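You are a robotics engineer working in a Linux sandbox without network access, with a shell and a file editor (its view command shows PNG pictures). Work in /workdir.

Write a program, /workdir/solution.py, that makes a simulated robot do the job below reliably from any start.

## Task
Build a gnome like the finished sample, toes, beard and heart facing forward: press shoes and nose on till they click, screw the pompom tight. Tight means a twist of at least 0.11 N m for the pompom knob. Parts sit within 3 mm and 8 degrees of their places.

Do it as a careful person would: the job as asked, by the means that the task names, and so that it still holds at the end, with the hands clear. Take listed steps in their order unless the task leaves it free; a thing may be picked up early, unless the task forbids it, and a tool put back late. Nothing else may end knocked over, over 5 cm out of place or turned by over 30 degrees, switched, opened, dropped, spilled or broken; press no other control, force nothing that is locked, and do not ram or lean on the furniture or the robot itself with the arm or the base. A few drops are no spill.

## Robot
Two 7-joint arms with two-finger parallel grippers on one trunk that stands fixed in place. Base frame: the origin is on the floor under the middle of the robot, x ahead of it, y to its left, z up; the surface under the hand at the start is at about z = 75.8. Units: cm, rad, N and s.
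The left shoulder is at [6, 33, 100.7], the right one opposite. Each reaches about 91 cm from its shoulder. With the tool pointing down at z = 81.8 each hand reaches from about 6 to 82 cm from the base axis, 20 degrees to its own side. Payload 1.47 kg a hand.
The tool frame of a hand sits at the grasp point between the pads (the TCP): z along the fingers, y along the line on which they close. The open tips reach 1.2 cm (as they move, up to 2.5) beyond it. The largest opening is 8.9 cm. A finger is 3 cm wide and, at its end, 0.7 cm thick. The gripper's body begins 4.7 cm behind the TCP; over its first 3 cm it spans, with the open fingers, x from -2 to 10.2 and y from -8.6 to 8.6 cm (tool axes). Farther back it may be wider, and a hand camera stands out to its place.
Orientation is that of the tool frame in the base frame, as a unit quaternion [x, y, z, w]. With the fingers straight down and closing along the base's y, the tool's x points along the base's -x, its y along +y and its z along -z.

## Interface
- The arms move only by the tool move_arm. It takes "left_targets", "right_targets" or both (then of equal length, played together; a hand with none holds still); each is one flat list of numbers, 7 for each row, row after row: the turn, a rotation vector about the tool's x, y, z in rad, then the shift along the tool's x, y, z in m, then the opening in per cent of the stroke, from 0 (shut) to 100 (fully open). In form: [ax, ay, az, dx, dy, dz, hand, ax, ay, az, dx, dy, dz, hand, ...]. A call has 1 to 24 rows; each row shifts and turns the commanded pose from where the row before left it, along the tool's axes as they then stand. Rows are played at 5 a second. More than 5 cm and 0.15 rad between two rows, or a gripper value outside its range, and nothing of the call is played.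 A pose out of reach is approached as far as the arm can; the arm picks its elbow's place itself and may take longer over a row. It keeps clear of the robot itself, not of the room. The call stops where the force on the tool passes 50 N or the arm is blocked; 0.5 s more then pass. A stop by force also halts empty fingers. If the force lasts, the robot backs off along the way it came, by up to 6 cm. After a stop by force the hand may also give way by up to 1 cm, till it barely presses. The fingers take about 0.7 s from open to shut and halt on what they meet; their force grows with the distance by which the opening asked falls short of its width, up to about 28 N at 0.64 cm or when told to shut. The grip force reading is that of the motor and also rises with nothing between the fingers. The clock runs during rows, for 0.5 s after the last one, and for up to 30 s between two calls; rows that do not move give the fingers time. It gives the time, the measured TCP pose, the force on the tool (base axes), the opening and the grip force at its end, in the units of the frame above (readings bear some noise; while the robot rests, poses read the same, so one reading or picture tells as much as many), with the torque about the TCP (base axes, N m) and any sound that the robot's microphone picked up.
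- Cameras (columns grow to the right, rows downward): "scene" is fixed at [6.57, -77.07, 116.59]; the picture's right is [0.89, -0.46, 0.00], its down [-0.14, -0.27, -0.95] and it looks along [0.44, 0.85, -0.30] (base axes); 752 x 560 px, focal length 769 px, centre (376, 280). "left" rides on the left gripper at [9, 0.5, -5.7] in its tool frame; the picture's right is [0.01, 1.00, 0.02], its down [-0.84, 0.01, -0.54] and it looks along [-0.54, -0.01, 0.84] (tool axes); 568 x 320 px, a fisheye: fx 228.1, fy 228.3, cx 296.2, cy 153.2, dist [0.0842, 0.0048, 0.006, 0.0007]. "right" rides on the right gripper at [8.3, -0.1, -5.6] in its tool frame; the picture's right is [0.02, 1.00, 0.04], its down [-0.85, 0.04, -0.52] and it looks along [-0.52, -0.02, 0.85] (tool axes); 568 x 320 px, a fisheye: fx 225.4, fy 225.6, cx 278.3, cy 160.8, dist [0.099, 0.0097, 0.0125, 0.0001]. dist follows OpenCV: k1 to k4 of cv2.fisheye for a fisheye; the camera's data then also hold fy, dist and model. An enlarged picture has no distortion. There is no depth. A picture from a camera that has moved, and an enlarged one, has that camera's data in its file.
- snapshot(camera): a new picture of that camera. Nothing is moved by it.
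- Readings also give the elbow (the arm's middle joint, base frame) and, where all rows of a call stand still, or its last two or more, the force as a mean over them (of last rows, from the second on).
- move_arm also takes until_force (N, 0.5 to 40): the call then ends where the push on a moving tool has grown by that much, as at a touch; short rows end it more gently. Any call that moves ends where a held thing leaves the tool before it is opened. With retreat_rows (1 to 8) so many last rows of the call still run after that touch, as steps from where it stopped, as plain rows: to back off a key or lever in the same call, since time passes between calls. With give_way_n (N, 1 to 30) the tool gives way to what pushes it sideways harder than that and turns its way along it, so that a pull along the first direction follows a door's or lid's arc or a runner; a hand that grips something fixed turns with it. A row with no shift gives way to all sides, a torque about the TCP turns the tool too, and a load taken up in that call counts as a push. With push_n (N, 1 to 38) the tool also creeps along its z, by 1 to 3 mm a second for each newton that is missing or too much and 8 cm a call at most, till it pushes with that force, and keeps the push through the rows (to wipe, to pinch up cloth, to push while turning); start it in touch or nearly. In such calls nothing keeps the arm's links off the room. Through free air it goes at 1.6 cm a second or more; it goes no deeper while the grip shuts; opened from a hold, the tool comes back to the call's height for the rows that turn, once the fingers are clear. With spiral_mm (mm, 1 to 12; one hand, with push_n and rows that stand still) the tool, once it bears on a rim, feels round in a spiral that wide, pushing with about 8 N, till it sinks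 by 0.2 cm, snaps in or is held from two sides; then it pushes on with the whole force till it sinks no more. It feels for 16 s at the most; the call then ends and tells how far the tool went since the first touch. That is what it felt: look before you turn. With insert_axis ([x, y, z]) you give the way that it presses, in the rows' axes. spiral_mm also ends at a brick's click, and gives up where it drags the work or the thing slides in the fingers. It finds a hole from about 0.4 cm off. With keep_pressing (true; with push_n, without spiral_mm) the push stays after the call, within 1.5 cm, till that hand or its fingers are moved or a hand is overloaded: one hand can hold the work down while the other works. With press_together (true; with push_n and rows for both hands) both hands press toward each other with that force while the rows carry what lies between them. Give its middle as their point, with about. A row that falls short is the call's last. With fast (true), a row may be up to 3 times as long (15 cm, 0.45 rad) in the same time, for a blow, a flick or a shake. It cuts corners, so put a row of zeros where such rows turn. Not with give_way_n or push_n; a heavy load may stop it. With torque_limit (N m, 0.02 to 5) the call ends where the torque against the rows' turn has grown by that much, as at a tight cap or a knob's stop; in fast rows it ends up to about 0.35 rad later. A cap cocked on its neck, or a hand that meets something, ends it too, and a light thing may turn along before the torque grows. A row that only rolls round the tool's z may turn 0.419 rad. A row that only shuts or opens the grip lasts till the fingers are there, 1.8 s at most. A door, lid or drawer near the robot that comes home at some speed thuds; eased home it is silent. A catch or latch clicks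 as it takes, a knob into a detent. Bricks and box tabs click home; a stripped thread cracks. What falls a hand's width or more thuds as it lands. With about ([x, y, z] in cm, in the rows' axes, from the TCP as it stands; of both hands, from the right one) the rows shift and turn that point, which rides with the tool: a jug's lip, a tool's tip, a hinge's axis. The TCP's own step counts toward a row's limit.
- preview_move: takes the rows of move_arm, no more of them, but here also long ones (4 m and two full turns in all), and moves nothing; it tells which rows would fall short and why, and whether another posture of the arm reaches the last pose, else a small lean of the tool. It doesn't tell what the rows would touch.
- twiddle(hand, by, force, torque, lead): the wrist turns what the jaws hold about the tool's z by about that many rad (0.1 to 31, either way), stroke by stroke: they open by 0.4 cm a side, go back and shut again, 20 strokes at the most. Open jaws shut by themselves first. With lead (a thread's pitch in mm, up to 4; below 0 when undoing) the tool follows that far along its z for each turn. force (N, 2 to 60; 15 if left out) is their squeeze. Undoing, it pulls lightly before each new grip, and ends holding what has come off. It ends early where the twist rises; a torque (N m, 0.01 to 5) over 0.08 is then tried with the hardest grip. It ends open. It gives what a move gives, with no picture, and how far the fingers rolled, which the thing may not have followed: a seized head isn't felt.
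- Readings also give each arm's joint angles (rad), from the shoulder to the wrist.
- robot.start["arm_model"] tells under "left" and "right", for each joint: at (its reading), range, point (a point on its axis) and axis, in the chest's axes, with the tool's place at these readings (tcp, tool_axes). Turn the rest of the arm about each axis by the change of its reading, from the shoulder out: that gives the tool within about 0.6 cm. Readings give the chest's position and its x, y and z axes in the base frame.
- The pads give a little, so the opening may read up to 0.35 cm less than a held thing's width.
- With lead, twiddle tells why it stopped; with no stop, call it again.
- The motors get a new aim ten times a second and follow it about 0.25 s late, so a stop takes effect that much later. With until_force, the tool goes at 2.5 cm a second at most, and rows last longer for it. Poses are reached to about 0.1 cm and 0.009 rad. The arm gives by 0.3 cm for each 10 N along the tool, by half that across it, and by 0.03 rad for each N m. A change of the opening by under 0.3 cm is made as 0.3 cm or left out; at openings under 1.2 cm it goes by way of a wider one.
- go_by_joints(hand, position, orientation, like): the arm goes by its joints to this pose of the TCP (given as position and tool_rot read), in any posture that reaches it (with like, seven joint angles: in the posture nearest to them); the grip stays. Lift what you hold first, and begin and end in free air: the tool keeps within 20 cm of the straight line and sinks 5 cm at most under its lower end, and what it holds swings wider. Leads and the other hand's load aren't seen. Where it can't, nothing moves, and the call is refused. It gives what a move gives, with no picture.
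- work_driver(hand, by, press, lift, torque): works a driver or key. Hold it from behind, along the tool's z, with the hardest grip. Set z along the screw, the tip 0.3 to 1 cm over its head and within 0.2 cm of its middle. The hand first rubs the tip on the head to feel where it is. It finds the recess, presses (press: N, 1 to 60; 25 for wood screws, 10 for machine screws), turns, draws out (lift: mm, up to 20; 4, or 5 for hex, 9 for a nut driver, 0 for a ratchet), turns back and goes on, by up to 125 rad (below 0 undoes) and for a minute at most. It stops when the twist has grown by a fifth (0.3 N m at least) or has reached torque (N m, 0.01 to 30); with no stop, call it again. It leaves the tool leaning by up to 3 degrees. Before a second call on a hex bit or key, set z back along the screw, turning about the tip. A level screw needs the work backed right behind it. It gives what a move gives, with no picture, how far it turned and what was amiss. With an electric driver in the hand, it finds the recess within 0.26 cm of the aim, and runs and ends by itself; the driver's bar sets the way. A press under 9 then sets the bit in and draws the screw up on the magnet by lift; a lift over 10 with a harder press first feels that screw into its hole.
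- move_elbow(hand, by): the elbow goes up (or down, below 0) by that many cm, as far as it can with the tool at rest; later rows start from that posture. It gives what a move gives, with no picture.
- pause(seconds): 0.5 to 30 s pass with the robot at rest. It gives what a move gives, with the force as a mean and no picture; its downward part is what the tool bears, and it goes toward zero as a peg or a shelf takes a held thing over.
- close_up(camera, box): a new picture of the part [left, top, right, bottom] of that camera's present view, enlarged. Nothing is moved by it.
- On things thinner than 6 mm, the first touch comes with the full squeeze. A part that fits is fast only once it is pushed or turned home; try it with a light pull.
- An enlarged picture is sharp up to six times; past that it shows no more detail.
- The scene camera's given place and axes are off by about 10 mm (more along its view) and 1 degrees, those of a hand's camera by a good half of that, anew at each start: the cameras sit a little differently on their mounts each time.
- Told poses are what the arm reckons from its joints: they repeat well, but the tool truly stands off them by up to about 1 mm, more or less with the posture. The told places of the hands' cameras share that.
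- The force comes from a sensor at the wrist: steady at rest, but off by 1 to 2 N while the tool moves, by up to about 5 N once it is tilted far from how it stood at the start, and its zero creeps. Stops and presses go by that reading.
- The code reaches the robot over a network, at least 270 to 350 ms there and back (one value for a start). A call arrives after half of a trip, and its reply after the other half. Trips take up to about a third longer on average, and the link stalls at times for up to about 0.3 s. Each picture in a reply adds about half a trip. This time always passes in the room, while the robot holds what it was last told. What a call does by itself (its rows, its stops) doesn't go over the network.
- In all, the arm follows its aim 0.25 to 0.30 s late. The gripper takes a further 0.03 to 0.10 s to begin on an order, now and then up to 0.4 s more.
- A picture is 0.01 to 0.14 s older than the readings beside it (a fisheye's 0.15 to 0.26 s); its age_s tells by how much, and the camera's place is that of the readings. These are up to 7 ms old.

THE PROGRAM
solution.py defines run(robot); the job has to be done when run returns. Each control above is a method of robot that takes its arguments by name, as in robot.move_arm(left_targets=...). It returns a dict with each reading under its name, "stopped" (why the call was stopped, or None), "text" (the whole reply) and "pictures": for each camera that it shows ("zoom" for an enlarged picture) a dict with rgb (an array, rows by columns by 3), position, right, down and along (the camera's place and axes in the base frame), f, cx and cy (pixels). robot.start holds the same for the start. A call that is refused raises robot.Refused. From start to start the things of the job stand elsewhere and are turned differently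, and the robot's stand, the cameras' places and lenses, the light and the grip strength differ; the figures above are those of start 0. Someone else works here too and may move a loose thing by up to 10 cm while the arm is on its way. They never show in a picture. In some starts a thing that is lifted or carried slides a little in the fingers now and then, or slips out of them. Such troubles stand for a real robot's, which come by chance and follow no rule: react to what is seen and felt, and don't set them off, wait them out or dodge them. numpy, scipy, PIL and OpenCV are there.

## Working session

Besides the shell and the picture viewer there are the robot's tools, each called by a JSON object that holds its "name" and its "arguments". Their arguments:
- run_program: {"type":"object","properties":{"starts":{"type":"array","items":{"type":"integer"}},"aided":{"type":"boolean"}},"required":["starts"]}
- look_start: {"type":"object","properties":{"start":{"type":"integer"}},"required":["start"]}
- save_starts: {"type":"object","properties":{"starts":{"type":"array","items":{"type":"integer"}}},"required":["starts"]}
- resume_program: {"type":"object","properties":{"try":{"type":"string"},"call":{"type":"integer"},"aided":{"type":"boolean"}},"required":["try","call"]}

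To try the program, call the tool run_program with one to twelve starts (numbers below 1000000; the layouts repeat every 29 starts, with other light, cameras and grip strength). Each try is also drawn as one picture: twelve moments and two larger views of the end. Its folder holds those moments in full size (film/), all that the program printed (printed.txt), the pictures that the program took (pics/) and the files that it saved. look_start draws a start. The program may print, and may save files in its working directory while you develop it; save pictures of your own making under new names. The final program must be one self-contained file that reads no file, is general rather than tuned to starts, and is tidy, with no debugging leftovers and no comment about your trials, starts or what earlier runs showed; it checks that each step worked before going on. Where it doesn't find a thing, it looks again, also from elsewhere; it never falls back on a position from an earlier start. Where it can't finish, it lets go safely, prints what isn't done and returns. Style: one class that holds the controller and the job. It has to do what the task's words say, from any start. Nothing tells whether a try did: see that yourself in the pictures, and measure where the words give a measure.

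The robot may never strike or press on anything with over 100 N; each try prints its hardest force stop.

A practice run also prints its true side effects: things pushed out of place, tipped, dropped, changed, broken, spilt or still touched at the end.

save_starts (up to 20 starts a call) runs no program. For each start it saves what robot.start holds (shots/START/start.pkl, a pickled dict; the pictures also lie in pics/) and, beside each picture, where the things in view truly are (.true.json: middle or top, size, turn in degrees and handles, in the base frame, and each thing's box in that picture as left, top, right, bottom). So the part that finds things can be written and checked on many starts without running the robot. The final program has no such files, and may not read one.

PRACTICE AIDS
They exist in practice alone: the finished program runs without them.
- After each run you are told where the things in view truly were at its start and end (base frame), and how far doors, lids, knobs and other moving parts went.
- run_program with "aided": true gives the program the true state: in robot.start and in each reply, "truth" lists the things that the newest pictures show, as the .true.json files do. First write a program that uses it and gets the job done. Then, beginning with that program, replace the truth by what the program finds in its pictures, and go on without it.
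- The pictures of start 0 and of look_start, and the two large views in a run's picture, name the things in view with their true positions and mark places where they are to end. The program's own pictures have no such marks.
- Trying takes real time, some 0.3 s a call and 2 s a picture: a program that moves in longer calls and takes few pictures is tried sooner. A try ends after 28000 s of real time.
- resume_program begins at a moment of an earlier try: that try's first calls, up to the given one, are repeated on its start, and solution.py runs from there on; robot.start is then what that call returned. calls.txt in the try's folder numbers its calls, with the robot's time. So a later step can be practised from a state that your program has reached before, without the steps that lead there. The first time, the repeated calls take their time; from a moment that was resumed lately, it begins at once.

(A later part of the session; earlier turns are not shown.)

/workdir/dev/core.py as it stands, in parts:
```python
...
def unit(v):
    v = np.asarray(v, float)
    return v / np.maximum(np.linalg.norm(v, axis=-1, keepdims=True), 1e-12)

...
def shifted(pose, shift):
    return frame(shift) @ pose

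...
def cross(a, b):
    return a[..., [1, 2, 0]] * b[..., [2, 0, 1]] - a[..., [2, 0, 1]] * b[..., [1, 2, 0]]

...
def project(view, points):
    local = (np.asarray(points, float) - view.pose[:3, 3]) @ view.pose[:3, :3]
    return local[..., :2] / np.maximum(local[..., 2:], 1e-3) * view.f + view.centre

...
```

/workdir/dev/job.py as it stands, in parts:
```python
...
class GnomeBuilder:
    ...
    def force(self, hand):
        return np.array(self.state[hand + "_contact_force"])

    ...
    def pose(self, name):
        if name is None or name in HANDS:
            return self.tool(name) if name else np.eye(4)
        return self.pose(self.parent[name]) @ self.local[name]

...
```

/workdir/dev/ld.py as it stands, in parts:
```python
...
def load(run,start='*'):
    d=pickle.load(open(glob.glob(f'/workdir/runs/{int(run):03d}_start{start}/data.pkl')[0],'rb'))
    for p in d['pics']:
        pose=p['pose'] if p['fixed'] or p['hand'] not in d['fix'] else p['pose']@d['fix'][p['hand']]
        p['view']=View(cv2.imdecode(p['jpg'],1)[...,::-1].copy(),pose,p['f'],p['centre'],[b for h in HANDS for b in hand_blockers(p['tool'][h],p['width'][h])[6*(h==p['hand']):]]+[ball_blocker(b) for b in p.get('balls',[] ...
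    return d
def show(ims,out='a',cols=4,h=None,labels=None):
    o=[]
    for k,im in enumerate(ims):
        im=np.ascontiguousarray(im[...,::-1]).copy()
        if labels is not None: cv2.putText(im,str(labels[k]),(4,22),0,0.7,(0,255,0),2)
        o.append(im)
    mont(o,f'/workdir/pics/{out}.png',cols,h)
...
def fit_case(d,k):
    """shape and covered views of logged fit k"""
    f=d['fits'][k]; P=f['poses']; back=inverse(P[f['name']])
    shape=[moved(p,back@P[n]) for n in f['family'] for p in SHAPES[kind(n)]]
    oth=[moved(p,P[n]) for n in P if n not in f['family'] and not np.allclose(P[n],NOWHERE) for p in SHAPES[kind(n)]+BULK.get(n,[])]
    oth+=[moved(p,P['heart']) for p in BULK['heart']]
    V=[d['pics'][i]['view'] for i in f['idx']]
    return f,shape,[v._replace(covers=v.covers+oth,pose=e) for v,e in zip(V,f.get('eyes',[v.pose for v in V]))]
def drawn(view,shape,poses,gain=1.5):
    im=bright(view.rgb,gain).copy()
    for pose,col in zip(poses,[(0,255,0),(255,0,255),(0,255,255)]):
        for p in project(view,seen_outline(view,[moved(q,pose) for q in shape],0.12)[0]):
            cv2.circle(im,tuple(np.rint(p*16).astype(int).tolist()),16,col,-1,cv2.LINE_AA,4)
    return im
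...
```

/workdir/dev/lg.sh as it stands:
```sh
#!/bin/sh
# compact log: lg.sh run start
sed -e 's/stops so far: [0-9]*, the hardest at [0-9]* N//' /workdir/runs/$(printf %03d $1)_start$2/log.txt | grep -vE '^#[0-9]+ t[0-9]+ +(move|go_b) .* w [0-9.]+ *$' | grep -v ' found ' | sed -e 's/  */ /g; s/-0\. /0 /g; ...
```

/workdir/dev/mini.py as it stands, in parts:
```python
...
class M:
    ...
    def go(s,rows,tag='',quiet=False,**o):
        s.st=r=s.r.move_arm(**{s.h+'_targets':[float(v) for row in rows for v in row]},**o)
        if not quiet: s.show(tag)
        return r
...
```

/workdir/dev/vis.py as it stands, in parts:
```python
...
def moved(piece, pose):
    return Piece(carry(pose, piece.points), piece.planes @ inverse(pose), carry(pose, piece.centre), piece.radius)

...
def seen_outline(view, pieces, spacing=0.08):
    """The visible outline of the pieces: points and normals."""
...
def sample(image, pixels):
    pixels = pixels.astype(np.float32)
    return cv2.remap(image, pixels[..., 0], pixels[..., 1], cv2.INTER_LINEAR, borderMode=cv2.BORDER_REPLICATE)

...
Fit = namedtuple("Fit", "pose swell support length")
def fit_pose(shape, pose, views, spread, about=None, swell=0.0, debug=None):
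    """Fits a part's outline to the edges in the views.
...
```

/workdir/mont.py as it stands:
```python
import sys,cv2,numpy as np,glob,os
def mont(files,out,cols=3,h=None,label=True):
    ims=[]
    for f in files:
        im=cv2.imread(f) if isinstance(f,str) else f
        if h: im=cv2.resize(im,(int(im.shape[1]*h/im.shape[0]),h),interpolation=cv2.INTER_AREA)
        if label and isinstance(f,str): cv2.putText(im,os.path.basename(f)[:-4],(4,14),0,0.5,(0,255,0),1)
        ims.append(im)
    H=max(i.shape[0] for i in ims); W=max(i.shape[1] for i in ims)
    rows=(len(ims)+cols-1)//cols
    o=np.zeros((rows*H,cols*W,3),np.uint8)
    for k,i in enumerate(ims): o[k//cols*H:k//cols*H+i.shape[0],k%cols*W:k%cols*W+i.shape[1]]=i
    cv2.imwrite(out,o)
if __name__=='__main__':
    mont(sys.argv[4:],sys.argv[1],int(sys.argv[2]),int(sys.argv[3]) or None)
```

View /workdir/pics/a.png

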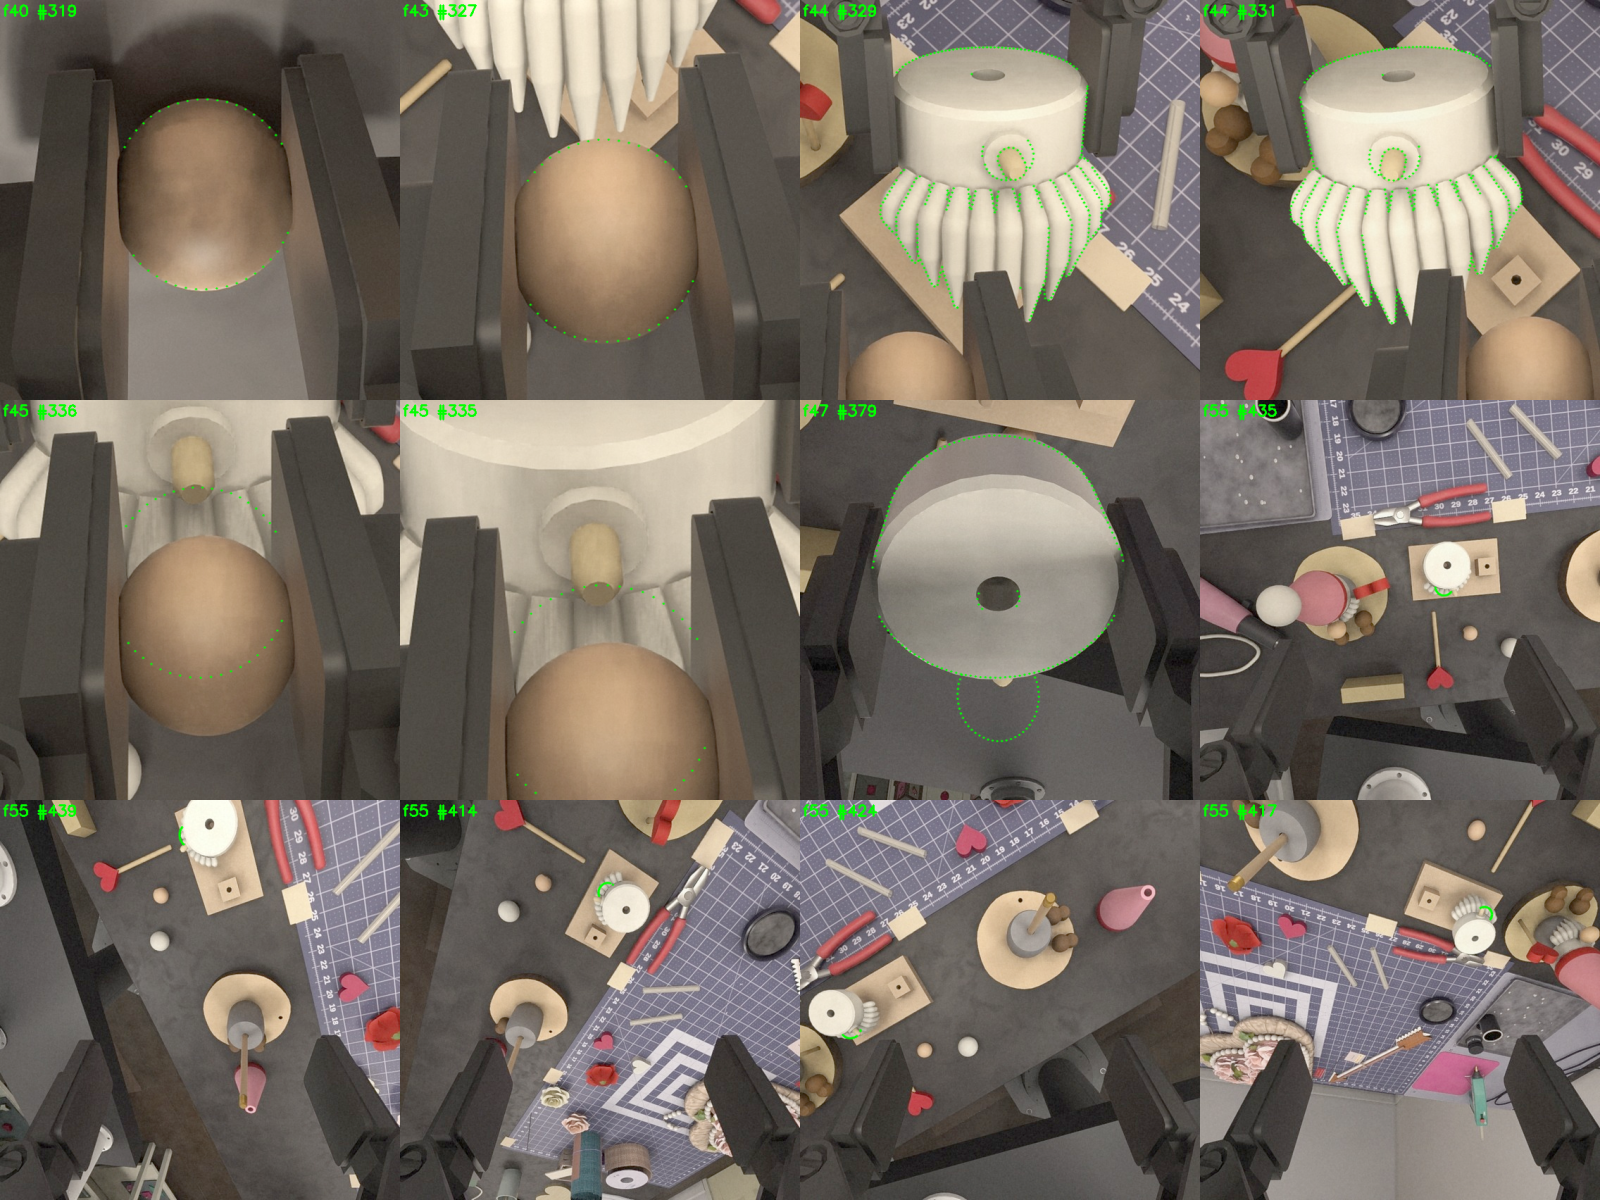

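```bash
cd /workdir/dev; for s in 303 309; do ./lg.sh 17 $s | sed -n '/== pompom/,$p' | grep -E 'feed|pompom|spin|grip' | cut -c1-130 | head -52; done
```

```text
#765 t1215 == pompom
#773 t1229 fit115 pompom None [59.2 -23.11 75.36] -165.0 d [-0.09 -0.01 0.07] [0 0 -0.] sup 1.00 len 19 err [0.1 -0.1 0]
#780 t1240 grip r [59.16 -23.04 78.32] F [0.0, -0.1, 0.1] tw -0.01 w 2.91 G 25.2 tilt -0
#781 t1240 fit116 pompom right [59.19 -23.01 75.35] -164.0 d [-0.02 -0.1 -0.02] [0 0 1.] sup 0.96 len 7 err [0.1 -0.1 -0.1]
#788 t1251 fit118 pompom right [60.28 0.61 99.05] -152.7 d [-0.01 -0.01 0.01] [0 -0.1 0.1] sup 0.98 len 7 err [0.2 -0.1 -0.1]
#798 t1263 fit120 pompom right [60.32 0.67 97.54] -9.7 d [-0.03 0.02 0] [0 0 -0.2] sup 0.99 len 10 err [-0.1 -0.1 -0.1]
#803 t1270 feed 0.21:0 0.38:1 0.40:3 h 1.10
#808 t1277 fit122 pompom right [60.13 0.71 97.17] -9.7 d [-0.04 0.04 -0.04] [-0.1 0 0] sup 0.97 len 6 err [-0.1 -0.1 -0.1]
#812 t1277 fit123 pompom right [60.15 0.65 97.22] -9.7 d [-0.01 -0.01 0] [0 -0.1 0] sup 0.99 len 22 err [0 -0.1 -0.1]
#816 t1284 feed 0.20:0 0.31:0 0.39:3 h 1.09
#821 t1285 fit125 pompom right [60.14 0.71 97.26] -9.5 d [0 -0.01 -0.01] [0 -0.1 0.1] sup 0.99 len 22 err [-0.1 -0.1 0]
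#825 t1292 feed 0.21:0 0.33:2 0.33:5 h 1.19
#830 t1293 fit127 pompom right [60.08 0.8 97.27] -9.8 d [0.04 0 0.04] [0 0 -0.2] sup 0.98 len 22 err [0 -0.1 0]
#837 t1303 feed 0.21:-0 0.40:-0 0.52:-0 0.69:1 0.70:3 h 0.75
#848 t1324 feed 0.35:-0 0.37:3 0.37:8 0.38:12 0.38:17
#849 t1327 spin 4.18 r [60.28 0.44 99.13] F [2.7, -2.0, 2.3] tw 0.01 w 2.91
#856 t1338 grip r [60.23 0.61 98.51] F [0.6, -3.1, 1.8] tw -0.02 w 2.88 G 24.7 tilt -1
#857 t1342 spin 4.38 r [60.26 0.62 98.41] F [0.7, -2.9, 2.0] tw 0.01 w 2.88
#863 t1351 grip r [60.15 0.63 98.48] F [-0.6, -2.6, 0.0] tw -0.01 w 2.91 G 24.9 tilt -1
#864 t1356 spin 4.38 r [60.29 0.61 98.43] F [1.0, -3.9, 3.6] tw 0.02 w 2.91
#871 t1368 grip r [60.25 0.53 98.53] F [1.3, -2.6, 0.8] tw -0.01 w 2.91 G 25.7 tilt -1
#872 t1372 spin 4.40 r [60.32 0.57 98.43] F [1.3, -2.9, 2.1] tw -0.00 w 2.88
#878 t1381 grip r [60.26 0.55 98.47] F [1.4, -2.3, 2.1] tw -0.01 w 2.91 G 24.7 tilt -1
#879 t1386 spin 4.39 r [60.32 0.57 98.38] F [0.6, -2.9, 1.6] tw 0.00 w 2.91
#885 t1395 grip r [60.21 0.6 98.46] F [-1.0, -2.7, 1.6] tw 0.01 w 2.91 G 24.9 tilt -1
#886 t1399 spin 4.38 r [60.33 0.57 98.39] F [0.1, -3.4, 3.4] tw 0.02 w 2.91
#893 t1411 grip r [60.18 0.63 98.44] F [-0.4, -2.7, 0.0] tw 0.00 w 2.91 G 25.2 tilt -1
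#894 t1414 spin 4.38 r [60.32 0.51 98.32] F [0.6, -3.6, 3.6] tw 0.02 w 2.91
#901 t1426 grip r [60.16 0.59 98.5] F [-0.4, -2.5, 1.2] tw -0.01 w 2.91 G 24.8 tilt -1
#902 t1430 spin 4.39 r [60.29 0.54 98.4] F [1.7, -3.0, 2.3] tw 0.01 w 2.91
#909 t1440 grip r [60.17 0.62 98.54] F [0.9, -2.1, 1.3] tw -0.02 w 2.91 G 25.0 tilt -1
#910 t1444 spin 4.38 r [60.3 0.63 98.25] F [0.9, -0.1, -0.3] tw 0.00 w 2.91
#915 t1449 feed 0.03:4 0.03:9 0.03:14 0.03:17 0.04:22
#916 t1451 spin 0.07 r [60.35 0.51 98.26] F [-1.0, -3.4, 1.1] tw 0.15 w 2.91
#917 t1452 spin 0.07 r [60.37 0.48 98.21] F [2.1, -2.7, 2.6] tw 0.05 w 2.91
#918 t1454 spin 0.07 r [60.36 0.51 98.11] F [2.2, -3.0, 3.0] tw -0.02 w 2.91
#919 t1455 spin 0.07 r [60.32 0.52 98.08] F [1.1, -4.0, 3.6] tw 0.17 w 2.88
#920 t1456 spin 0.07 r [60.29 0.48 98.06] F [-0.4, -4.2, 2.2] tw 0.18 w 2.88
#921 t1458 spin 0.07 r [60.29 0.49 97.99] F [2.2, -0.2, 0.6] tw 0.06 w 2.91
#922 t1459 spin 0.07 r [60.29 0.53 97.91] F [1.1, -1.7, 1.5] tw 0.11 w 2.91
#923 t1461 spin 0.07 r [60.24 0.58 97.82] F [2.0, 1.6, 0.9] tw -0.02 w 2.91
#924 t1462 spin 0.07 r [60.25 0.61 97.71] F [2.5, 2.8, 1.9] tw -0.08 w 2.88
#925 t1464 spin 0.07 r [60.28 0.59 97.66] F [0.9, 1.4, 2.6] tw 0.07 w 2.85
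#926 t1465 spin 0.07 r [60.26 0.63 97.64] F [2.0, 2.6, 2.0] tw 0.19 w 2.88
#954 t1514 fit135 pompom base [60.45 1.16 95.5] 6.6 d [0 0 0.] [0 0 -0.] sup 0.00 len 0 err [0.1 -0.1 -0.1]
#625 t979 == pompom
#633 t994 fit97 pompom None [44.16 -26.24 75.52] -165.0 d [-0.03 0.06 -0.08] [0 0 0.] sup 1.00 len 19 err [0.1 0.1 0]
#637 t1002 grip r [44.16 -26.26 78.41] F [0.3, 0.3, 0.4] tw 0.03 w 2.89 G 28.5 tilt 0
#638 t1002 fit98 pompom right [44.14 -26.19 75.53] -164.7 d [0.01 -0.05 0.01] [0 0 0.3] sup 0.99 len 7 err [0 0 -0.1]
#644 t1012 fit100 pompom right [40.51 -8.26 99.19] -149.3 d [-0.01 0.01 -0.01] [0 -0.1 0] sup 0.98 len 7 err [0 0 -0.]
#654 t1025 fit102 pompom right [40.52 -8.1 97.9] -7.1 d [-0.03 0.02 0.01] [0 0.1 -0.1] sup 1.00 len 10 err [0 0 -0.]
#661 t1034 feed 0.21:0 0.42:-0 0.43:3 h 1.07
#667 t1044 fit104 pompom right [40.34 -8.15 97.47] -7.1 d [-0.09 0.01 -0.11] [-0.1 -0.1 0] sup 1.00 len 5 err [-0.1 0 -0.1]
#671 t1044 fit105 pompom right [40.42 -8.16 97.59] -7.3 d [-0.01 0.01 0.01] [0 0.2 -0.2] sup 1.00 len 21 err [0 -0.1 0]
#676 t1052 feed 0.22:-0 0.44:-0 0.46:2 0.48:6 h 1.05
#681 t1054 fit107 pompom right [40.45 -8.23 97.37] -7.4 d [-0.03 0 0] [0 0.2 -0.1] sup 1.00 len 21 err [0.1 0 0]
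#689 t1066 feed 0.20:-0 0.30:-1 0.38:2 0.40:4 h 1.04
#694 t1067 fit109 pompom right [40.43 -8.14 97.32] -7.4 d [0.01 0 0.02] [0 0.3 0] sup 1.00 len 21 err [0 0 0.]
#700 t1076 feed 0.23:-0 0.44:-0 0.58:-0 0.73:0 0.81:3 h 0.72
#711 t1095 feed 0.26:-0 0.49:2 0.50:6 0.50:12 0.51:18
#712 t1098 spin 4.27 r [40.51 -8.29 99.27] F [-0.3, 1.1, 0.6] tw 0.01 w 2.89
#716 t1106 grip r [40.5 -8.32 98.66] F [-0.1, -2.1, 0.2] tw -0.00 w 2.92 G 27.6 tilt 1
#717 t1111 spin 4.55 r [40.57 -8.29 98.56] F [0.6, -3.7, 1.7] tw 0.04 w 2.92
#724 t1123 grip r [40.59 -8.24 98.68] F [1.8, -1.1, 0.0] tw 0.04 w 2.89 G 27.6 tilt 1
#725 t1126 spin 4.55 r [40.6 -8.23 98.54] F [1.1, -0.4, 2.4] tw 0.03 w 2.89
#732 t1137 grip r [40.53 -8.21 98.67] F [2.2, 0.7, 0.5] tw 0.01 w 2.92 G 27.8 tilt 1
#733 t1141 spin 4.55 r [40.61 -8.28 98.5] F [2.5, -1.5, 2.8] tw 0.04 w 2.92
#739 t1152 grip r [40.49 -8.26 98.66] F [0.8, -1.4, 0.2] tw 0.03 w 2.92 G 28.1 tilt 1
#740 t1156 spin 4.56 r [40.62 -8.32 98.58] F [2.8, -2.5, 2.8] tw 0.04 w 2.92
#747 t1168 grip r [40.5 -8.26 98.63] F [-0.9, -1.6, -1.2] tw 0.04 w 2.92 G 28.0 tilt 1
#748 t1172 spin 4.56 r [40.71 -8.41 98.51] F [-0.2, -3.9, 2.5] tw 0.01 w 2.92
#753 t1181 grip r [40.48 -8.25 98.63] F [1.3, -1.6, 0.4] tw 0.01 w 2.89 G 27.6 tilt 1
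#754 t1186 spin 4.54 r [40.54 -8.35 98.58] F [1.6, -2.9, 1.8] tw 0.05 w 2.89
#760 t1197 grip r [40.49 -8.28 98.66] F [1.0, -2.2, 0.1] tw 0.02 w 2.92 G 27.5 tilt 1
#761 t1200 spin 4.55 r [40.65 -8.38 98.62] F [1.6, -4.9, 4.5] tw 0.02 w 2.92
#767 t1211 grip r [40.51 -8.23 98.66] F [0.9, -1.9, 0.3] tw 0.02 w 2.92 G 28.0 tilt 1
#768 t1213 spin 4.55 r [40.62 -8.03 98.58] F [0.8, 1.8, 0.9] tw -0.02 w 2.89
#772 t1217 feed 0.01:4 0.02:10 0.02:15 0.03:19
#773 t1219 spin 0.07 r [40.72 -8.05 98.57] F [2.9, 1.0, 2.3] tw 0.08 w 2.89
#774 t1220 spin 0.07 r [40.73 -8.04 98.56] F [3.3, -0.6, 3.4] tw 0.14 w 2.89
#775 t1222 spin 0.07 r [40.74 -8.02 98.55] F [3.8, -0.4, 1.7] tw 0.06 w 2.89
#776 t1223 spin 0.07 r [40.78 -8.06 98.53] F [4.2, -1.2, 3.4] tw 0.17 w 2.89
#777 t1224 spin 0.07 r [40.8 -8.08 98.53] F [3.4, -1.3, 3.5] tw 0.22 w 2.92
#804 t1272 fit117 pompom base [40.24 -8.08 95.8] -8.4 d [0 0 -0.] [0 0 -0.] sup 0.00 len 0 err [-0.1 0.1 0.1]
```

```bash
cd /workdir/dev; ./lg.sh 17 308 | sed -n '3,/== shoe2/p' | grep -vE 'tour|fit[0-9]+ (sample|hat|heart|pompom|nose|beard|body|shoe2) ' | cut -c1-150; cat > x1.py <<'E'
exec(open('ld.py').read())
for run,s,nm in (17,308,'pompom'),(17,310,'nose'),(17,307,'body'):
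  d=load(run,s); last=None
  for p in d['pics']:
    for t in p['truth']:
        if nm in t['name'] and t['foot_top_z'][0]<77:
            k=(t['centre'],t['tilt'])
            if k!=last: print(s,p['tag'],t['centre'],t['yaw'],t['tilt'])
            last=k
E
OMP_NUM_THREADS=1 python x1.py
```

```text
#78 t136 == shoe1
#88 t179 fit0 shoe1 None [26.43 -7.61 75.28] 43.5 d [-0.01 -0.03 0.03] [0 0 0.2] sup 1.00 len 28 err [0.1 0 0] -0
#93 t188 grip l [26.96 -7.09 78.34] F [0.5, -0.4, 0.3] tw 0.00 w 2.43 G 23.2 tilt 21
#94 t188 fit1 shoe1 left [26.41 -7.58 75.27] 43.3 d [0 0.03 -0.01] [0 0 -0.3] sup 0.94 len 10 err [0.1 0.1 0] 0
#100 t201 fit2 shoe1 left [33.8 -12.64 83.4] -173.1 d [-0.02 -0.02 0.01] [-0.4 -0.3 -0.6] sup 0.99 len 10 err [0.1 0 0.1] -0
#105 t207 fit3 base None [37.92 -10.09 75.3] -172.0 d [0.19 0 0.07] [0 0 0.6] sup 0.16 len 35 err [-1.7 -2.4 0] 1
#105 t207 !! the base is not where it was
#105 t207 -- set down shoe1
#109 t215 fit4 shoe1 left [35.02 7.78 82.65] -88.8 d [-0.03 0.02 0.04] [0.6 0.1 1.3] sup 0.96 len 10 err [0.1 0.1 0] 1
#122 t233 feed 0.22:-0 0.44:-0 0.64:-0 0.93:0 1.13:0 1.36:-0 1.65:-0 1.79:2 1.80:8 h -2.13
#189 t340 fit5 base None [39.8 -7.52 75.23] -173.0 d [-2. -2.31 0] [-0.1 0.1 -0.3] sup 0.93 len 92 err [0.2 0.2 0] 0
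#189 t340 fit13 shoe1 None [35.01 8.48 75.22] -90.3 d [0 0 -0.09] [0 0 -0.3] sup 0.95 len 72 err [0.1 0.1 0] 1
#189 t340 == shoe1
#197 t356 fit15 shoe1 None [35.03 8.41 75.31] -90.8 d [0.07 0.02 0.1] [0 0 -0.5] sup 1.00 len 28 err [0.1 0.1 0.1] 0
#201 t364 grip l [35.02 7.69 78.35] F [0.3, -0.8, 0.2] tw -0.01 w 2.43 G 22.2 tilt 21
#202 t364 fit16 shoe1 left [35.05 8.4 75.29] -90.9 d [0.01 0.03 -0.02] [0 0 -0.1] sup 0.89 len 10 err [0 0 0.] 0
#207 t374 fit17 shoe1 left [35.51 -9.99 83.31] -177.1 d [0 -0.04 -0.06] [-1.4 0.2 -4.1] sup 0.98 len 10 err [0.1 0 0.1] 2
#212 t380 fit18 base None [39.83 -7.54 75.3] -172.8 d [-0.02 0.03 0.07] [-0.1 0 0.1] sup 0.85 len 34 err [0.2 0.1 0] 0
#216 t384 fit19 shoe1 left [35.54 -10.08 79.09] -173.8 d [-0.04 0 -0.05] [0.3 -3.6 -0.8] sup 0.96 len 17 err [0.1 0.1 0.1] 1
#216 t384 fit20 base None [39.81 -7.56 75.3] -172.8 d [0.02 0.01 0] [0 0 0.] sup 1.00 len 1 err [0.2 0.1 0] 0
#225 t396 feed 0.09:1 0.32:1 0.55:0 0.66:0 0.88:1 h 0.29
#226 t396 fit21 shoe1 left [35.47 -10.14 77.74] -173.3 d [0.01 0 -0.05] [0 0 -0.4] sup 0.93 len 10 err [0 0 0.1] 1
#234 t406 feed 0.10:2 0.11:6 0.12:10 0.14:14 0.23:16 0.44:16 0.47:17 h -0.21
#253 t431 feed 0.24:0 0.39:0 0.42:3 0.42:5 0.43:9 0.45:13 0.45:17 0.45:21 0.46:24 0.46:28 0.47:32 0.47:36 0.46:40
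#259 t445 !! the shoe did not click
#321 t546 fit22 base None [39.83 -7.55 75.37] -173.3 d [-0.03 -0.01 0.07] [-0.1 0 -0.5] sup 0.90 len 147 err [0.2 0.1 0.1] -0
#321 t546 fit30 shoe1 base [35.53 -10.07 77.59] -173.3 d [-0.05 -0.06 0.2] [0 0 -0.] sup 0.96 len 71 err [0.1 0.1 0] -0
#321 t546 == shoe1
#332 t568 fit32 shoe1 base [35.53 -10.11 77.63] -173.1 d [0 0.04 0.04] [0 0 0.2] sup 0.96 len 27 err [0.1 0 0.1] -0
#339 t579 grip l [34.87 -10.22 80.64] F [0.4, -0.5, 0.3] tw -0.01 w 2.43 G 22.8 tilt 21
#340 t579 fit33 shoe1 left [35.53 -10.15 77.61] -173.4 d [0 0.04 -0.02] [0 0.1 -0.4] sup 0.96 len 10 err [0.1 0.1 0.1] 1
#341 t579 fit34 shoe1 left [35.53 -10.16 77.6] -173.4 d [0 0 -0.01] [0 0.1 0] sup 0.94 len 10 err [0.1 0.1 0] 1
#348 t588 feed -0.00:4 0.01:8 0.01:11 0.07:14 0.26:13 0.27:17 h -0.24
#368 t614 move l [34.18 -10.34 81.74] F [-7.6, 13.0, 32.6] tw -0.00 w 0.0 heard: snap
#368 t614 feed 0.20:0 0.41:-0 0.50:2 0.52:5 0.53:7 0.53:11 0.56:14 0.57:18 0.57:22 0.58:23 0.59:27 0.66:32
#374 t628 inspect
#390 t656 fit35 base None [39.76 -7.66 75.29] -173.0 d [0.08 0.1 -0.07] [-0.1 0.1 0.3] sup 0.86 len 89 err [0.2 0.1 0] 0
#390 t656 fit36 shoe1 base [35.46 -10.18 77.49] -170.4 d [-0.02 -0.03 0.01] [0 0 2.6] sup 0.91 len 27 err [0 0 0.] -0
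#390 t656 == shoe2
308 #10 [29.2, -37.7, 76.6] -167.0 0
308 #835 [29.3, -37.6, 76.6] -167.0 0
308 #845 [39.3, -23.2, 76.6] -11.0 180
308 #917 [39.4, -23.2, 76.6] -11.0 180
308 #1091 [31.0, 6.0, 76.6] 3.0 180
310 #9 [38.4, 13.2, 77.2] -156.0 0
310 #319 [38.4, 13.1, 77.2] -156.0 0
310 #379 [41.9, 27.8, 77.3] -153.0 85
310 #414 [37.4, 25.9, 77.3] 13.0 85
307 #9 [43.5, -33.3, 79.8] -77.0 0
307 #326 [59.4, -32.0, 80.1] -92.0 180
```

```bash
cd /workdir/dev; cp job.py old/job_r17.py; cp vis.py old/vis_r17.py
cat > t_sup.py <<'E'
exec(open('ld.py').read())
rng=np.random.default_rng(0); out=[]
def feats(shape,fit,views):
    R=[]
    for v in views:
        P,N=seen_outline(v,[moved(p,fit.pose) for p in shape])
        if not len(P): continue
        P=P+fit.swell*N; px=project(v,P); n=unit(project(v,P+.01*N)-px); t=n[:,::-1]*[1,-1]
        ppc=v.f/np.linalg.norm(P-v.pose[:3,3],axis=1)
        im=cv2.GaussianBlur(v.rgb.astype(np.float32),(0,0),.8)
        C=np.array([sample(im,px[:,None]+np.arange(-12,13)[:,None]*n[:,None]+s*t[:,None]) for s in (-3,-1.5,0,1.5,3)]).transpose(1,0,2,3)
        R.append((C.astype(np.float16),ppc))
    if not R: return None
    C,ppc=np.concatenate([r[0] for r in R]),np.concatenate([r[1] for r in R]); k=rng.permutation(len(C))[:90]
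    return C[k],ppc[k]
for s in map(int,sys.argv[2:]):
    d=load(17,s)
    for k in range(len(d['fits'])):
        f,shape,views=fit_case(d,k); fit=Fit(*f['fit'])
        if fit.length<3 or rng.random()>(.25 if f['name'] in('base','pompom','sample') else .6) and not (s==310 and k in(45,55,67)): continue
        out.append((s,k,f['name'],len(views),1,fit.support,feats(shape,fit,views)))
        dirn=unit(cross(unit(fit.pose[:3,3]-views[0].pose[:3,3]),rng.normal(size=3)))
        sh=dirn*rng.uniform(.5,3); g=fit_pose(shape,shifted(fit.pose,sh),views,f['spread'],shifted(f['about'],sh),f['swell'])
        if np.linalg.norm((g.pose-fit.pose)[:3,3])>.45 and g.length>=3: out.append((s,k,f['name'],len(views),0,g.support,feats(shape,g,views)))
pickle.dump(out,open(sys.argv[1],'wb'))
E
export OMP_NUM_THREADS=1; time (python t_sup.py /tmp/s1.pkl 303 305 307 310 & python t_sup.py /tmp/s2.pkl 304 306 308 309; wait); ls -la /tmp/s?.pkl
```

```text
-rw-r--r-- 1 agent agent 24130341 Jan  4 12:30 /tmp/s1.pkl
-rw-r--r-- 1 agent agent 28092995 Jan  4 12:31 /tmp/s2.pkl
real	0m57.155s
user	1m41.510s
sys	0m1.358s
```

```bash
cd /workdir/dev; cat > t_sup2.py <<'E'
import pickle,numpy as np
np.set_printoptions(precision=2,suppress=True,linewidth=200)
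D=[r for f in '12' for r in pickle.load(open(f'/tmp/s{f}.pkl','rb')) if r[-1] is not None]
bad=lambda r:(r[0]==310 and r[2]=='nose' and r[1]>=45) or (r[4] and r[5]<.5)
def M(r):
    C,ppc=r[-1]; C=C.astype(np.float32); m=C[:,1:4].mean(1); S=np.linalg.norm(m[:,2:]-m[:,:-2],axis=2) # 23 steps
    off=np.abs(np.arange(-11,12))[None]; near=off<=np.maximum(.06*ppc,1.2)[:,None]
    top=(S*near).max(1); k=(S*near).argmax(1); i=np.arange(len(S)); med=np.median(S,1); q=np.percentile(S,25,axis=1)
    along=np.linalg.norm(C[i,3,k+1]-C[i,1,k+1],axis=1)/1.5
    br=m[:,12].mean(1)
    pk=(S[i,k]>=S[i,np.maximum(k-1,0)])&(S[i,k]>=S[i,np.minimum(k+1,22)])
    return dict(old=r[5],t6=((top>6)&pk).mean(),t9=((top>9)&pk).mean(),prom2=((top>2*med+1)&pk).mean(),prom3=((top>3*med)&pk).mean(),q4=((top>4*q+1)&pk).mean(),
       al=((top>4)&pk&(along<.4*top)).mean(),alp=((top>2*med+1)&pk&(along<.5*top)).mean(),al6=((top>4+2.5*along)&pk).mean(),soft=(top/(top+10)*pk).mean())
R=[M(r) for r in D]; y=np.array([r[4] and not bad(r) for r in D],bool); far=np.array([np.median(r[-1][1])<17 for r in D])
for nm,sel in ('near',~far),('far',far):
  print(nm,(y&sel).sum(),(~y&sel).sum())
  for k in R[0]:
    v=np.array([r[k] for r in R]); print(' ',k,'true',np.percentile(v[y&sel],[0,2,10,50]),'false',np.percentile(v[~y&sel],[50,90,98,100]),'auc %.4f'%(v[y&sel][:,None]>v[~y&sel]).mean())
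v=np.array([r['al6'] for r in R])
for i in np.argsort(np.where(y,v,9))[:10]: print('low true',D[i][:4],round(v[i],2),round(D[i][5],2))
for i in np.argsort(np.where(~y,-v,9))[:10]: print('high false',D[i][:5],round(v[i],2),round(D[i][5],2))
print([(r[:2],round(x,2)) for r,x in zip(D,v) if bad(r) and r[4]])
E
python t_sup2.py
```

```text
near 380 295
  old true [0.68 0.78 0.85 0.93] false [0.26 0.49 0.69 0.9 ] auc 0.9983
  t6 true [0.68 0.72 0.79 0.91] false [0.22 0.42 0.58 0.9 ] auc 0.9972
  t9 true [0.61 0.68 0.76 0.89] false [0.19 0.38 0.52 0.89] auc 0.9964
  prom2 true [0.48 0.62 0.71 0.88] false [0.21 0.38 0.57 0.89] auc 0.9953
  prom3 true [0.34 0.48 0.61 0.81] false [0.19 0.31 0.48 0.89] auc 0.9926
  q4 true [0.43 0.57 0.69 0.87] false [0.21 0.34 0.54 0.89] auc 0.9947
  al true [0.48 0.62 0.7  0.86] false [0.18 0.32 0.5  0.86] auc 0.9960
  alp true [0.42 0.54 0.65 0.83] false [0.14 0.26 0.47 0.86] auc 0.9951
  al6 true [0.48 0.56 0.66 0.81] false [0.11 0.24 0.44 0.86] auc 0.9948
  soft true [0.56 0.57 0.62 0.72] false [0.26 0.38 0.5  0.8 ] auc 0.9935
far 61 43
  old true [0.75 0.77 0.87 0.95] false [0.29 0.74 0.91 0.91] auc 0.9867
  t6 true [0.67 0.71 0.82 0.9 ] false [0.27 0.58 0.82 0.9 ] auc 0.9844
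  t9 true [0.63 0.7  0.81 0.9 ] false [0.23 0.57 0.82 0.9 ] auc 0.9840
  prom2 true [0.56 0.6  0.69 0.86] false [0.2  0.48 0.75 0.84] auc 0.9844
  prom3 true [0.44 0.44 0.58 0.78] false [0.17 0.4  0.62 0.76] auc 0.9863
  q4 true [0.52 0.59 0.67 0.84] false [0.19 0.47 0.72 0.81] auc 0.9863
  al true [0.6  0.62 0.67 0.84] false [0.17 0.38 0.46 0.48] auc 1.0000
  alp true [0.5  0.53 0.61 0.82] false [0.12 0.34 0.48 0.5 ] auc 0.9996
  al6 true [0.57 0.57 0.64 0.82] false [0.1  0.37 0.42 0.43] auc 1.0000
  soft true [0.53 0.57 0.61 0.76] false [0.26 0.46 0.71 0.79] auc 0.9775
low true (308, 181, 'base', 2) 0.48 0.74
low true (303, 67, 'beard', 1) 0.49 0.85
low true (308, 187, 'base', 2) 0.51 0.75
low true (309, 115, 'nose', 2) 0.52 0.88
low true (308, 201, 'base', 2) 0.53 0.79
low true (304, 33, 'shoe2', 1) 0.53 0.85
low true (309, 108, 'base', 2) 0.53 0.79
low true (307, 72, 'beard', 1) 0.54 0.85
low true (304, 7, 'shoe1', 5) 0.57 0.95
low true (308, 79, 'beard', 1) 0.57 0.85
high false (308, 94, 'heart', 1, 0) 0.86 0.9
high false (305, 65, 'heart', 2, 0) 0.84 0.86
high false (303, 90, 'heart', 4, 0) 0.67 0.74
high false (308, 100, 'heart', 4, 0) 0.5 0.68
high false (309, 72, 'heart', 4, 0) 0.5 0.54
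high false (303, 114, 'shoe2', 2, 0) 0.44 0.51
high false (309, 11, 'base', 1, 0) 0.44 0.59
high false (310, 91, 'nose', 5, 1) 0.43 0.91
high false (307, 52, 'base', 1, 0) 0.42 0.63
high false (304, 48, 'heart', 5, 0) 0.4 0.53
[((307, 18), np.float64(0.03)), ((310, 45), np.float64(0.13)), ((310, 55), np.float64(0.19)), ((310, 67), np.float64(0.32)), ((310, 79), np.float64(0.38)), ((310, 91), np.float64(0.43)), ((306, 75), np.float64(0.11)), ((309, 68), np.float64(0.0))]
```

```bash
cd /workdir/dev; cat > x1.py <<'E'
import re,glob
for f in sorted(glob.glob('../runs/01[37]_*/log.txt')):
    prev=''
    for l in open(f):
        w=l.split()
        if w[2][:3]=='fit' and w[4] in('left','right') and 'grip' not in prev:
            b=re.findall(r'\[([^\]]*)\]',l); d=[float(x) for x in b[1].split()]; r=[float(x) for x in b[2].split()]
            if (max(map(abs,d))>.3 or max(map(abs,r))>4) and '310' not in f: print(f[8:20],w[0],w[2],w[3],d,r,w[w.index('sup')+1])
        if 'left the tool' in l or 'thud' in l: print(f[8:20],' '.join(w[:8])[:60],'LEFT' if 'left the' in l else 'thud')
        prev=l
E
python x1.py; for s in 303 305 306 307 309; do grep 'spin 0.07' ../runs/017_start$s/log.txt | sed 's/.*tw \([-0-9.]*\).*/\1/' | tr '\n' ' '; echo; done
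```

```text
013_start292 #462 fit43 body [0.06, 0.01, -0.41] [-0.1, -1.8, 0.5] 0.96
013_start292 #574 fit57 beard [0.1, -0.03, 0.04] [0.1, -5.2, 0.3] 0.92
013_start292 #671 t1053 move l [43.74 -0.63 85.29] F LEFT
013_start294 #481 t768 move r [37.78 7.93 86.4 ] LEFT
013_start294 #575 fit59 heart [0.52, -0.06, 0.13] [-0.2, -4.2, 2.2] 0.81
013_start294 #847 fit96 heart [0.08, -0.03, -0.5] [-0.1, 3.3, 1.1] 0.75
013_start294 #859 fit97 heart [-0.6, -0.04, 0.02] [-0.5, 4.3, 0.1] 0.79
013_start294 #881 t1334 go_b r [ 29.96 -43.97 112.61] thud
013_start295 #117 fit6 shoe1 [-0.1, -0.0, 0.01] [-0.4, 8.0, -0.6] 0.95
013_start296 #171 fit12 shoe1 [-0.1, -0.03, -0.03] [-1.3, 1.5, -7.6] 0.99
013_start296 #224 fit21 shoe2 [-0.07, 0.02, -0.18] [1.2, -0.4, 5.6] 0.93
013_start296 #494 t778 move r [47.2 -5.72 86.24] F LEFT
013_start297 #101 fit3 shoe1 [-0.03, 0.01, -0.06] [0.9, 1.2, 6.8] 1.00
013_start297 #664 t1046 move r [ 56.82 -22.93 90.25] LEFT
013_start297 #664 t1046 !! stopped in row 6 (right LEFT
013_start297 #757 fit88 hat [-0.1, -0.09, -0.42] [-1.4, 0.5, -1.9] 0.84
013_start297 #816 fit97 pompom [-0.01, -0.0, 0.37] [0.0, 0.5, 0.0] 0.98
013_start298 #162 fit12 shoe2 [-0.03, -0.01, 0.02] [0.4, 0.4, 5.7] 0.97
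013_start298 #225 fit21 body [-0.23, 0.06, -0.45] [1.0, 3.1, -0.8] 0.30
013_start298 #229 fit23 body [-0.21, -0.04, -0.35] [-0.6, 2.8, 0.4] 0.31
013_start298 #231 fit24 body [-0.24, -0.04, -0.25] [-0.6, 4.4, 0.4] 0.30
013_start299 #168 fit15 shoe2 [-0.01, -0.02, -0.03] [-0.8, 4.1, -1.4] 0.97
013_start299 #408 fit44 beard [0.19, 0.02, -0.01] [0.4, -18.3, -0.8] 0.91
013_start301 #249 fit20 body [-0.03, -0.11, 0.03] [-0.0, -0.0, 4.6] 0.92
013_start302 #865 t1347 go_b l [ 54.9 -28.71 85.22] LEFT
017_start303 #419 fit55 beard [0.06, 0.34, -0.02] [-0.0, -1.1, -2.6] 0.91
017_start303 #466 fit58 beard [-0.3, -0.22, -0.1] [-0.9, -5.5, 7.6] 1.00
017_start305 #439 fit54 beard [0.04, 0.02, -0.31] [0.3, 0.2, 0.1] 0.87
017_start306 #425 fit53 beard [0.01, 0.0, -0.07] [0.2, -5.9, 0.7] 0.94
017_start307 #319 t539 go_b r [ 46.55 -33.25 95.92] LEFT
017_start308 #207 fit17 shoe1 [0.0, -0.04, -0.06] [-1.4, 0.2, -4.1] 0.98
017_start308 #479 fit54 body [0.31, 0.02, -0.4] [0.3, -0.3, -0.2] 0.98
017_start308 #839 t1378 go_b r [ 39.57 -8.16 101.69] LEFT
017_start309 #387 fit47 beard [0.02, 0.01, 0.12] [0.0, -11.5, 0.4] 0.85
017_start310 #374 t596 go_b r [ 52.45 -4.68 114.52] thud
017_start310 #634 t1020 move r [37.63 -4.76 88.65] F LEFT
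017_start310 #634 t1020 !! stopped in row 1 (right LEFT
0.15 0.05 -0.02 0.17 0.18 0.06 0.11 -0.02 -0.08 0.07 0.19 
0.11 0.07 0.11 0.14 0.20 
0.11 0.15 0.20 
0.11 0.08 0.13 0.16 0.19 
0.08 0.14 0.06 0.17 0.22 
```

```bash
cd /workdir/dev; cat mini.py; sed -n '908,918p' ../runs/017_start303/calls.txt | cut -c1-150; cat mkreplay.py
```

```text
import numpy as np
from scipy.spatial.transform import Rotation
np.set_printoptions(suppress=True,linewidth=200,precision=2)
class M:
    def __init__(s,robot,h): s.r=robot; s.h=h; s.st=robot.start
    def go(s,rows,tag='',quiet=False,**o):
        s.st=r=s.r.move_arm(**{s.h+'_targets':[float(v) for row in rows for v in row]},**o)
        if not quiet: s.show(tag)
        return r
    def show(s,tag):
        r,h=s.st,s.h
        extra=[l[:150] for l in r['text'].split('\n') if l.strip() and not l.startswith(('t:','left_','right_','chest','left joints','right joints'))]
        print(tag,'t%.0f'%r['t'],r[h+'_position'],'q7 %.2f'%r[h+'_joint angles'][6],'F',r[h+'_contact_force'],'T',r[h+'_ft_torque'],'w',r[h+'_grip_width'],*extra)
    def truth(s,*names):
        T=s.r.snapshot(camera='scene').get('truth') or []
        print('   ',[(t['name'][-6:],t['centre'],t['yaw']) for t in T if any(n in t['name'] for n in names)])
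908 1439.0 s move_arm
909 1440.2 s move_arm
910 1444.0 s move_arm
911 1445.1 s move_arm
912 1446.1 s move_arm
913 1447.1 s move_arm
914 1448.2 s move_arm
915 1449.2 s move_arm
916 1450.7 s move_arm
917 1452.2 s move_arm
918 1453.6 s move_arm
# replay logged calls a..b of a run, printing the truth after each
exec(open('ld.py').read())
run_,s,a,b=map(int,sys.argv[1:5]); names=sys.argv[5].split(','); cam=sys.argv[6] if len(sys.argv)>6 else 'scene'
d=load(run_,s); L=[(n,c,arg) for n,c,arg,r in d['log'] if a<n<=b]
open('/workdir/solution.py','w').write(f'''import numpy as np
L={L!r}
def run(robot):
    for n,c,a in L:
        r=getattr(robot,c)(**a); h=a.get('hand') or ('left' if 'left_targets' in a else 'right')
        T=robot.snapshot(camera={cam!r})['truth']
        print(n,r[h+'_position'][2],r[h+'_contact_force'],r[h+'_grip_width'],*['%s %s %.0f'%(k,t['centre'],t['yaw']) for t in T for k in {names!r} if t['name'].endswith(k)])
''')
```

```bash
cd /workdir/dev; cat mini.py > ../solution.py; cat >> ../solution.py <<'E'
def run(robot):
    m=M(robot,'right')
    def yaws():
        T=robot.snapshot(camera='scene').get('truth'); return [t['yaw'] for n in('pompom','slice') for t in T if n in t['name']]
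    for sg,n in (1,22),(-1,10):
      o=''
      for k in range(n):
        r=m.go([[0,0,sg*.05,0,0,0,0]],quiet=True); a=[r['right_ft_torque'][2]]
        r=robot.pause(seconds=1); a.append(r['right_ft_torque'][2])
        o+='%.2f/%.2f w%.2f %d,%d; '%(*a,r['right_grip_width'],*yaws())
      print(o)
E
```

```text
(no output)
```

{"name": "resume_program", "arguments": {"try": "017_start303", "call": 915, "aided": true}}

```text
start 303: the program ran to its end; ended at 1554 s after 96 calls; force stops 0; side effects: gnome base is still touched; gnome bobble is still touched; picture: runs/018_start303/film.png
truly, at the start (base frame, cm): log slice base middle [60.2, 0.6, 86.1], turned -94.0 degrees; gnome body middle [71.1, 4.5, 78.7], turned -88.0 degrees; gnome beard middle [69.6, 24.3, 81.4], turned -98.0 degrees; gnome hat middle [67.8, -25.8, 79.8], turned 91.0 degrees; heart pick middle [62.8, -17.9, 76.0], turned 89.0 degrees; gnome shoe middle [73.7, -4.3, 76.5], turned 110.0 degrees; gnome shoe middle [53.0, -23.1, 76.5], turned -133.0 degrees; gnome nose middle [55.7, 17.5, 76.4], turned 167.0 degrees; pompom knob middle [59.1, -23.0, 76.8], turned -79.0 degrees; drying stand middle [69.4, 21.8, 79.5], turned -98.0 degrees; sample sign middle [58.4, 39.9, 77.4], turned -91.0 degrees
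truly, at the end (base frame, cm): log slice base middle [60.7, 0.3, 86.2], turned -81.0 degrees; gnome body middle [60.7, 0.4, 80.9], turned -80.0 degrees; gnome beard middle [60.2, 0.3, 83.4], turned -81.0 degrees; gnome hat middle [60.8, 0.4, 91.2], turned -156.0 degrees; heart pick middle [60.4, -5.5, 82.0], turned 107.0 degrees; gnome shoe middle [55.3, 1.5, 78.7], turned -81.0 degrees; gnome shoe middle [55.9, -2.5, 78.7], turned -81.0 degrees; gnome nose middle [56.8, -0.3, 85.7], turned 99.0 degrees; pompom knob middle [60.8, 0.4, 97.0], turned 69.0 degrees; drying stand middle [69.3, 21.8, 79.5], turned -97.0 degrees; hot glue stick middle [82.6, 11.0, 76.3], turned 75.0 degrees; small wooden heart middle [83.4, -1.9, 76.3], turned 44.0 degrees; hot glue stick middle [88.6, 3.2, 76.3], turned 44.0 degrees; loose rose head middle [78.4, -18.0, 77.6], turned -94.0 degrees; pliers middle [83.2, 25.3, 76.5], turned 109.0 degrees; small wooden heart middle [89.2, -7.7, 76.3], turned 72.0 degrees
truly, parts that move: heat tool switch slides from 0 (shut) to 13 (open) mm: 0 at the start, 0 to 0 on the way, 0 at the end
0.19/0.11 w2.91 67,-83; 0.14/0.07 w2.91 67,-83; 0.13/0.13 w2.91 67,-83; 0.10/0.07 w2.91 67,-83; 0.09/0.10 w2.88 67,-83; 0.22/0.07 w2.88 67,-83; 0.25/0.16 w2.88 66,-83; 0.24/0.13 w2.91 66,-83; 0.26/0.17 w2.91 65,-83; 0.20/0.10 w2.91 64,-83; 0.16/0.11 w2.91 64,-83; 0.17/0.13 w2.91 64,-83; 0.12/0.10 w2.91 64,-83; 0.09/-0.02 w2.88 64,-83; 0.12/-0.07 w2.88 64,-83; 0.05/0.02 w2.88 64,-83; 0.11/0.02 w2.91 64,-83; 0.08/0.07 w2.91 63,-84; 0.17/0.11 w2.91 63,-84; 0.19/0.08 w2.91 63,-84; 0.14/0.02 w2.91 63,-84; 0.13/0.07 w2.91 63,-84; 
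-0.22/-0.05 w2.91 63,-84; -0.21/-0.04 w2.91 63,-84; -0.19/-0.06 w2.91 63,-84; -0.15/-0.06 w2.91 64,-83; -0.15/-0.10 w2.91 64,-83; -0.17/-0.05 w2.91 65,-83; -0.15/-0.04 w2.88 66,-82; -0.15/-0.05 w2.88 66,-82; -0.24/-0.07 w2.88 67,-81; -0.15/-0.07 w2.88 69,-81;
```

```bash
cd /workdir/dev; cat > x1.py <<'E'
exec(open('ld.py').read())
d=load(17,308); ks=[k for k,f in enumerate(d['fits']) if f['name']=='pompom' and len(f['idx'])==2 and f['fit'][0][2,3]<80]
ims=[]
for k in ks:
    f=d['fits'][k]; ims.append(d['pics'][f['idx'][0]]['view'].rgb)
    ims.append(d['pics'][f['idx'][1]+1]['view'].rgb)
ims=ims[:4]
P=d['pics']; i=[k for k,p in enumerate(P) if int(p['tag'][1:])>960][0]; ims+=[P[i]['view'].rgb,P[i+1]['view'].rgb]
d=load(17,307); 
for k,f in enumerate(d['fits']):
    if f['name']=='body' and len(f['idx'])==2 and f['fit'][0][2,3]<78:
        f,shape,views=fit_case(d,k); ims.append(drawn(views[0],shape,[f['fit'][0]],1.3)); print(k,f['fit'][1:])
show(ims,'a',4,400)
import json
print({t.get('tilt') for f in glob.glob('../shots/*/pics/*.true.json') for t in (lambda j: j if isinstance(j,list) else j.get('things',[]))(json.load(open(f))) if 'gnome' in t['name'] or 'pompom' in t['name']})
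E
OMP_NUM_THREADS=1 python x1.py
```

```text
29 (np.float64(0.005539057389514795), np.float64(0.9102564102564102), 56.160000000000004)
40 (np.float64(0.006401242448774102), np.float64(0.8748221906116643), 56.24)
{0, 90}
```

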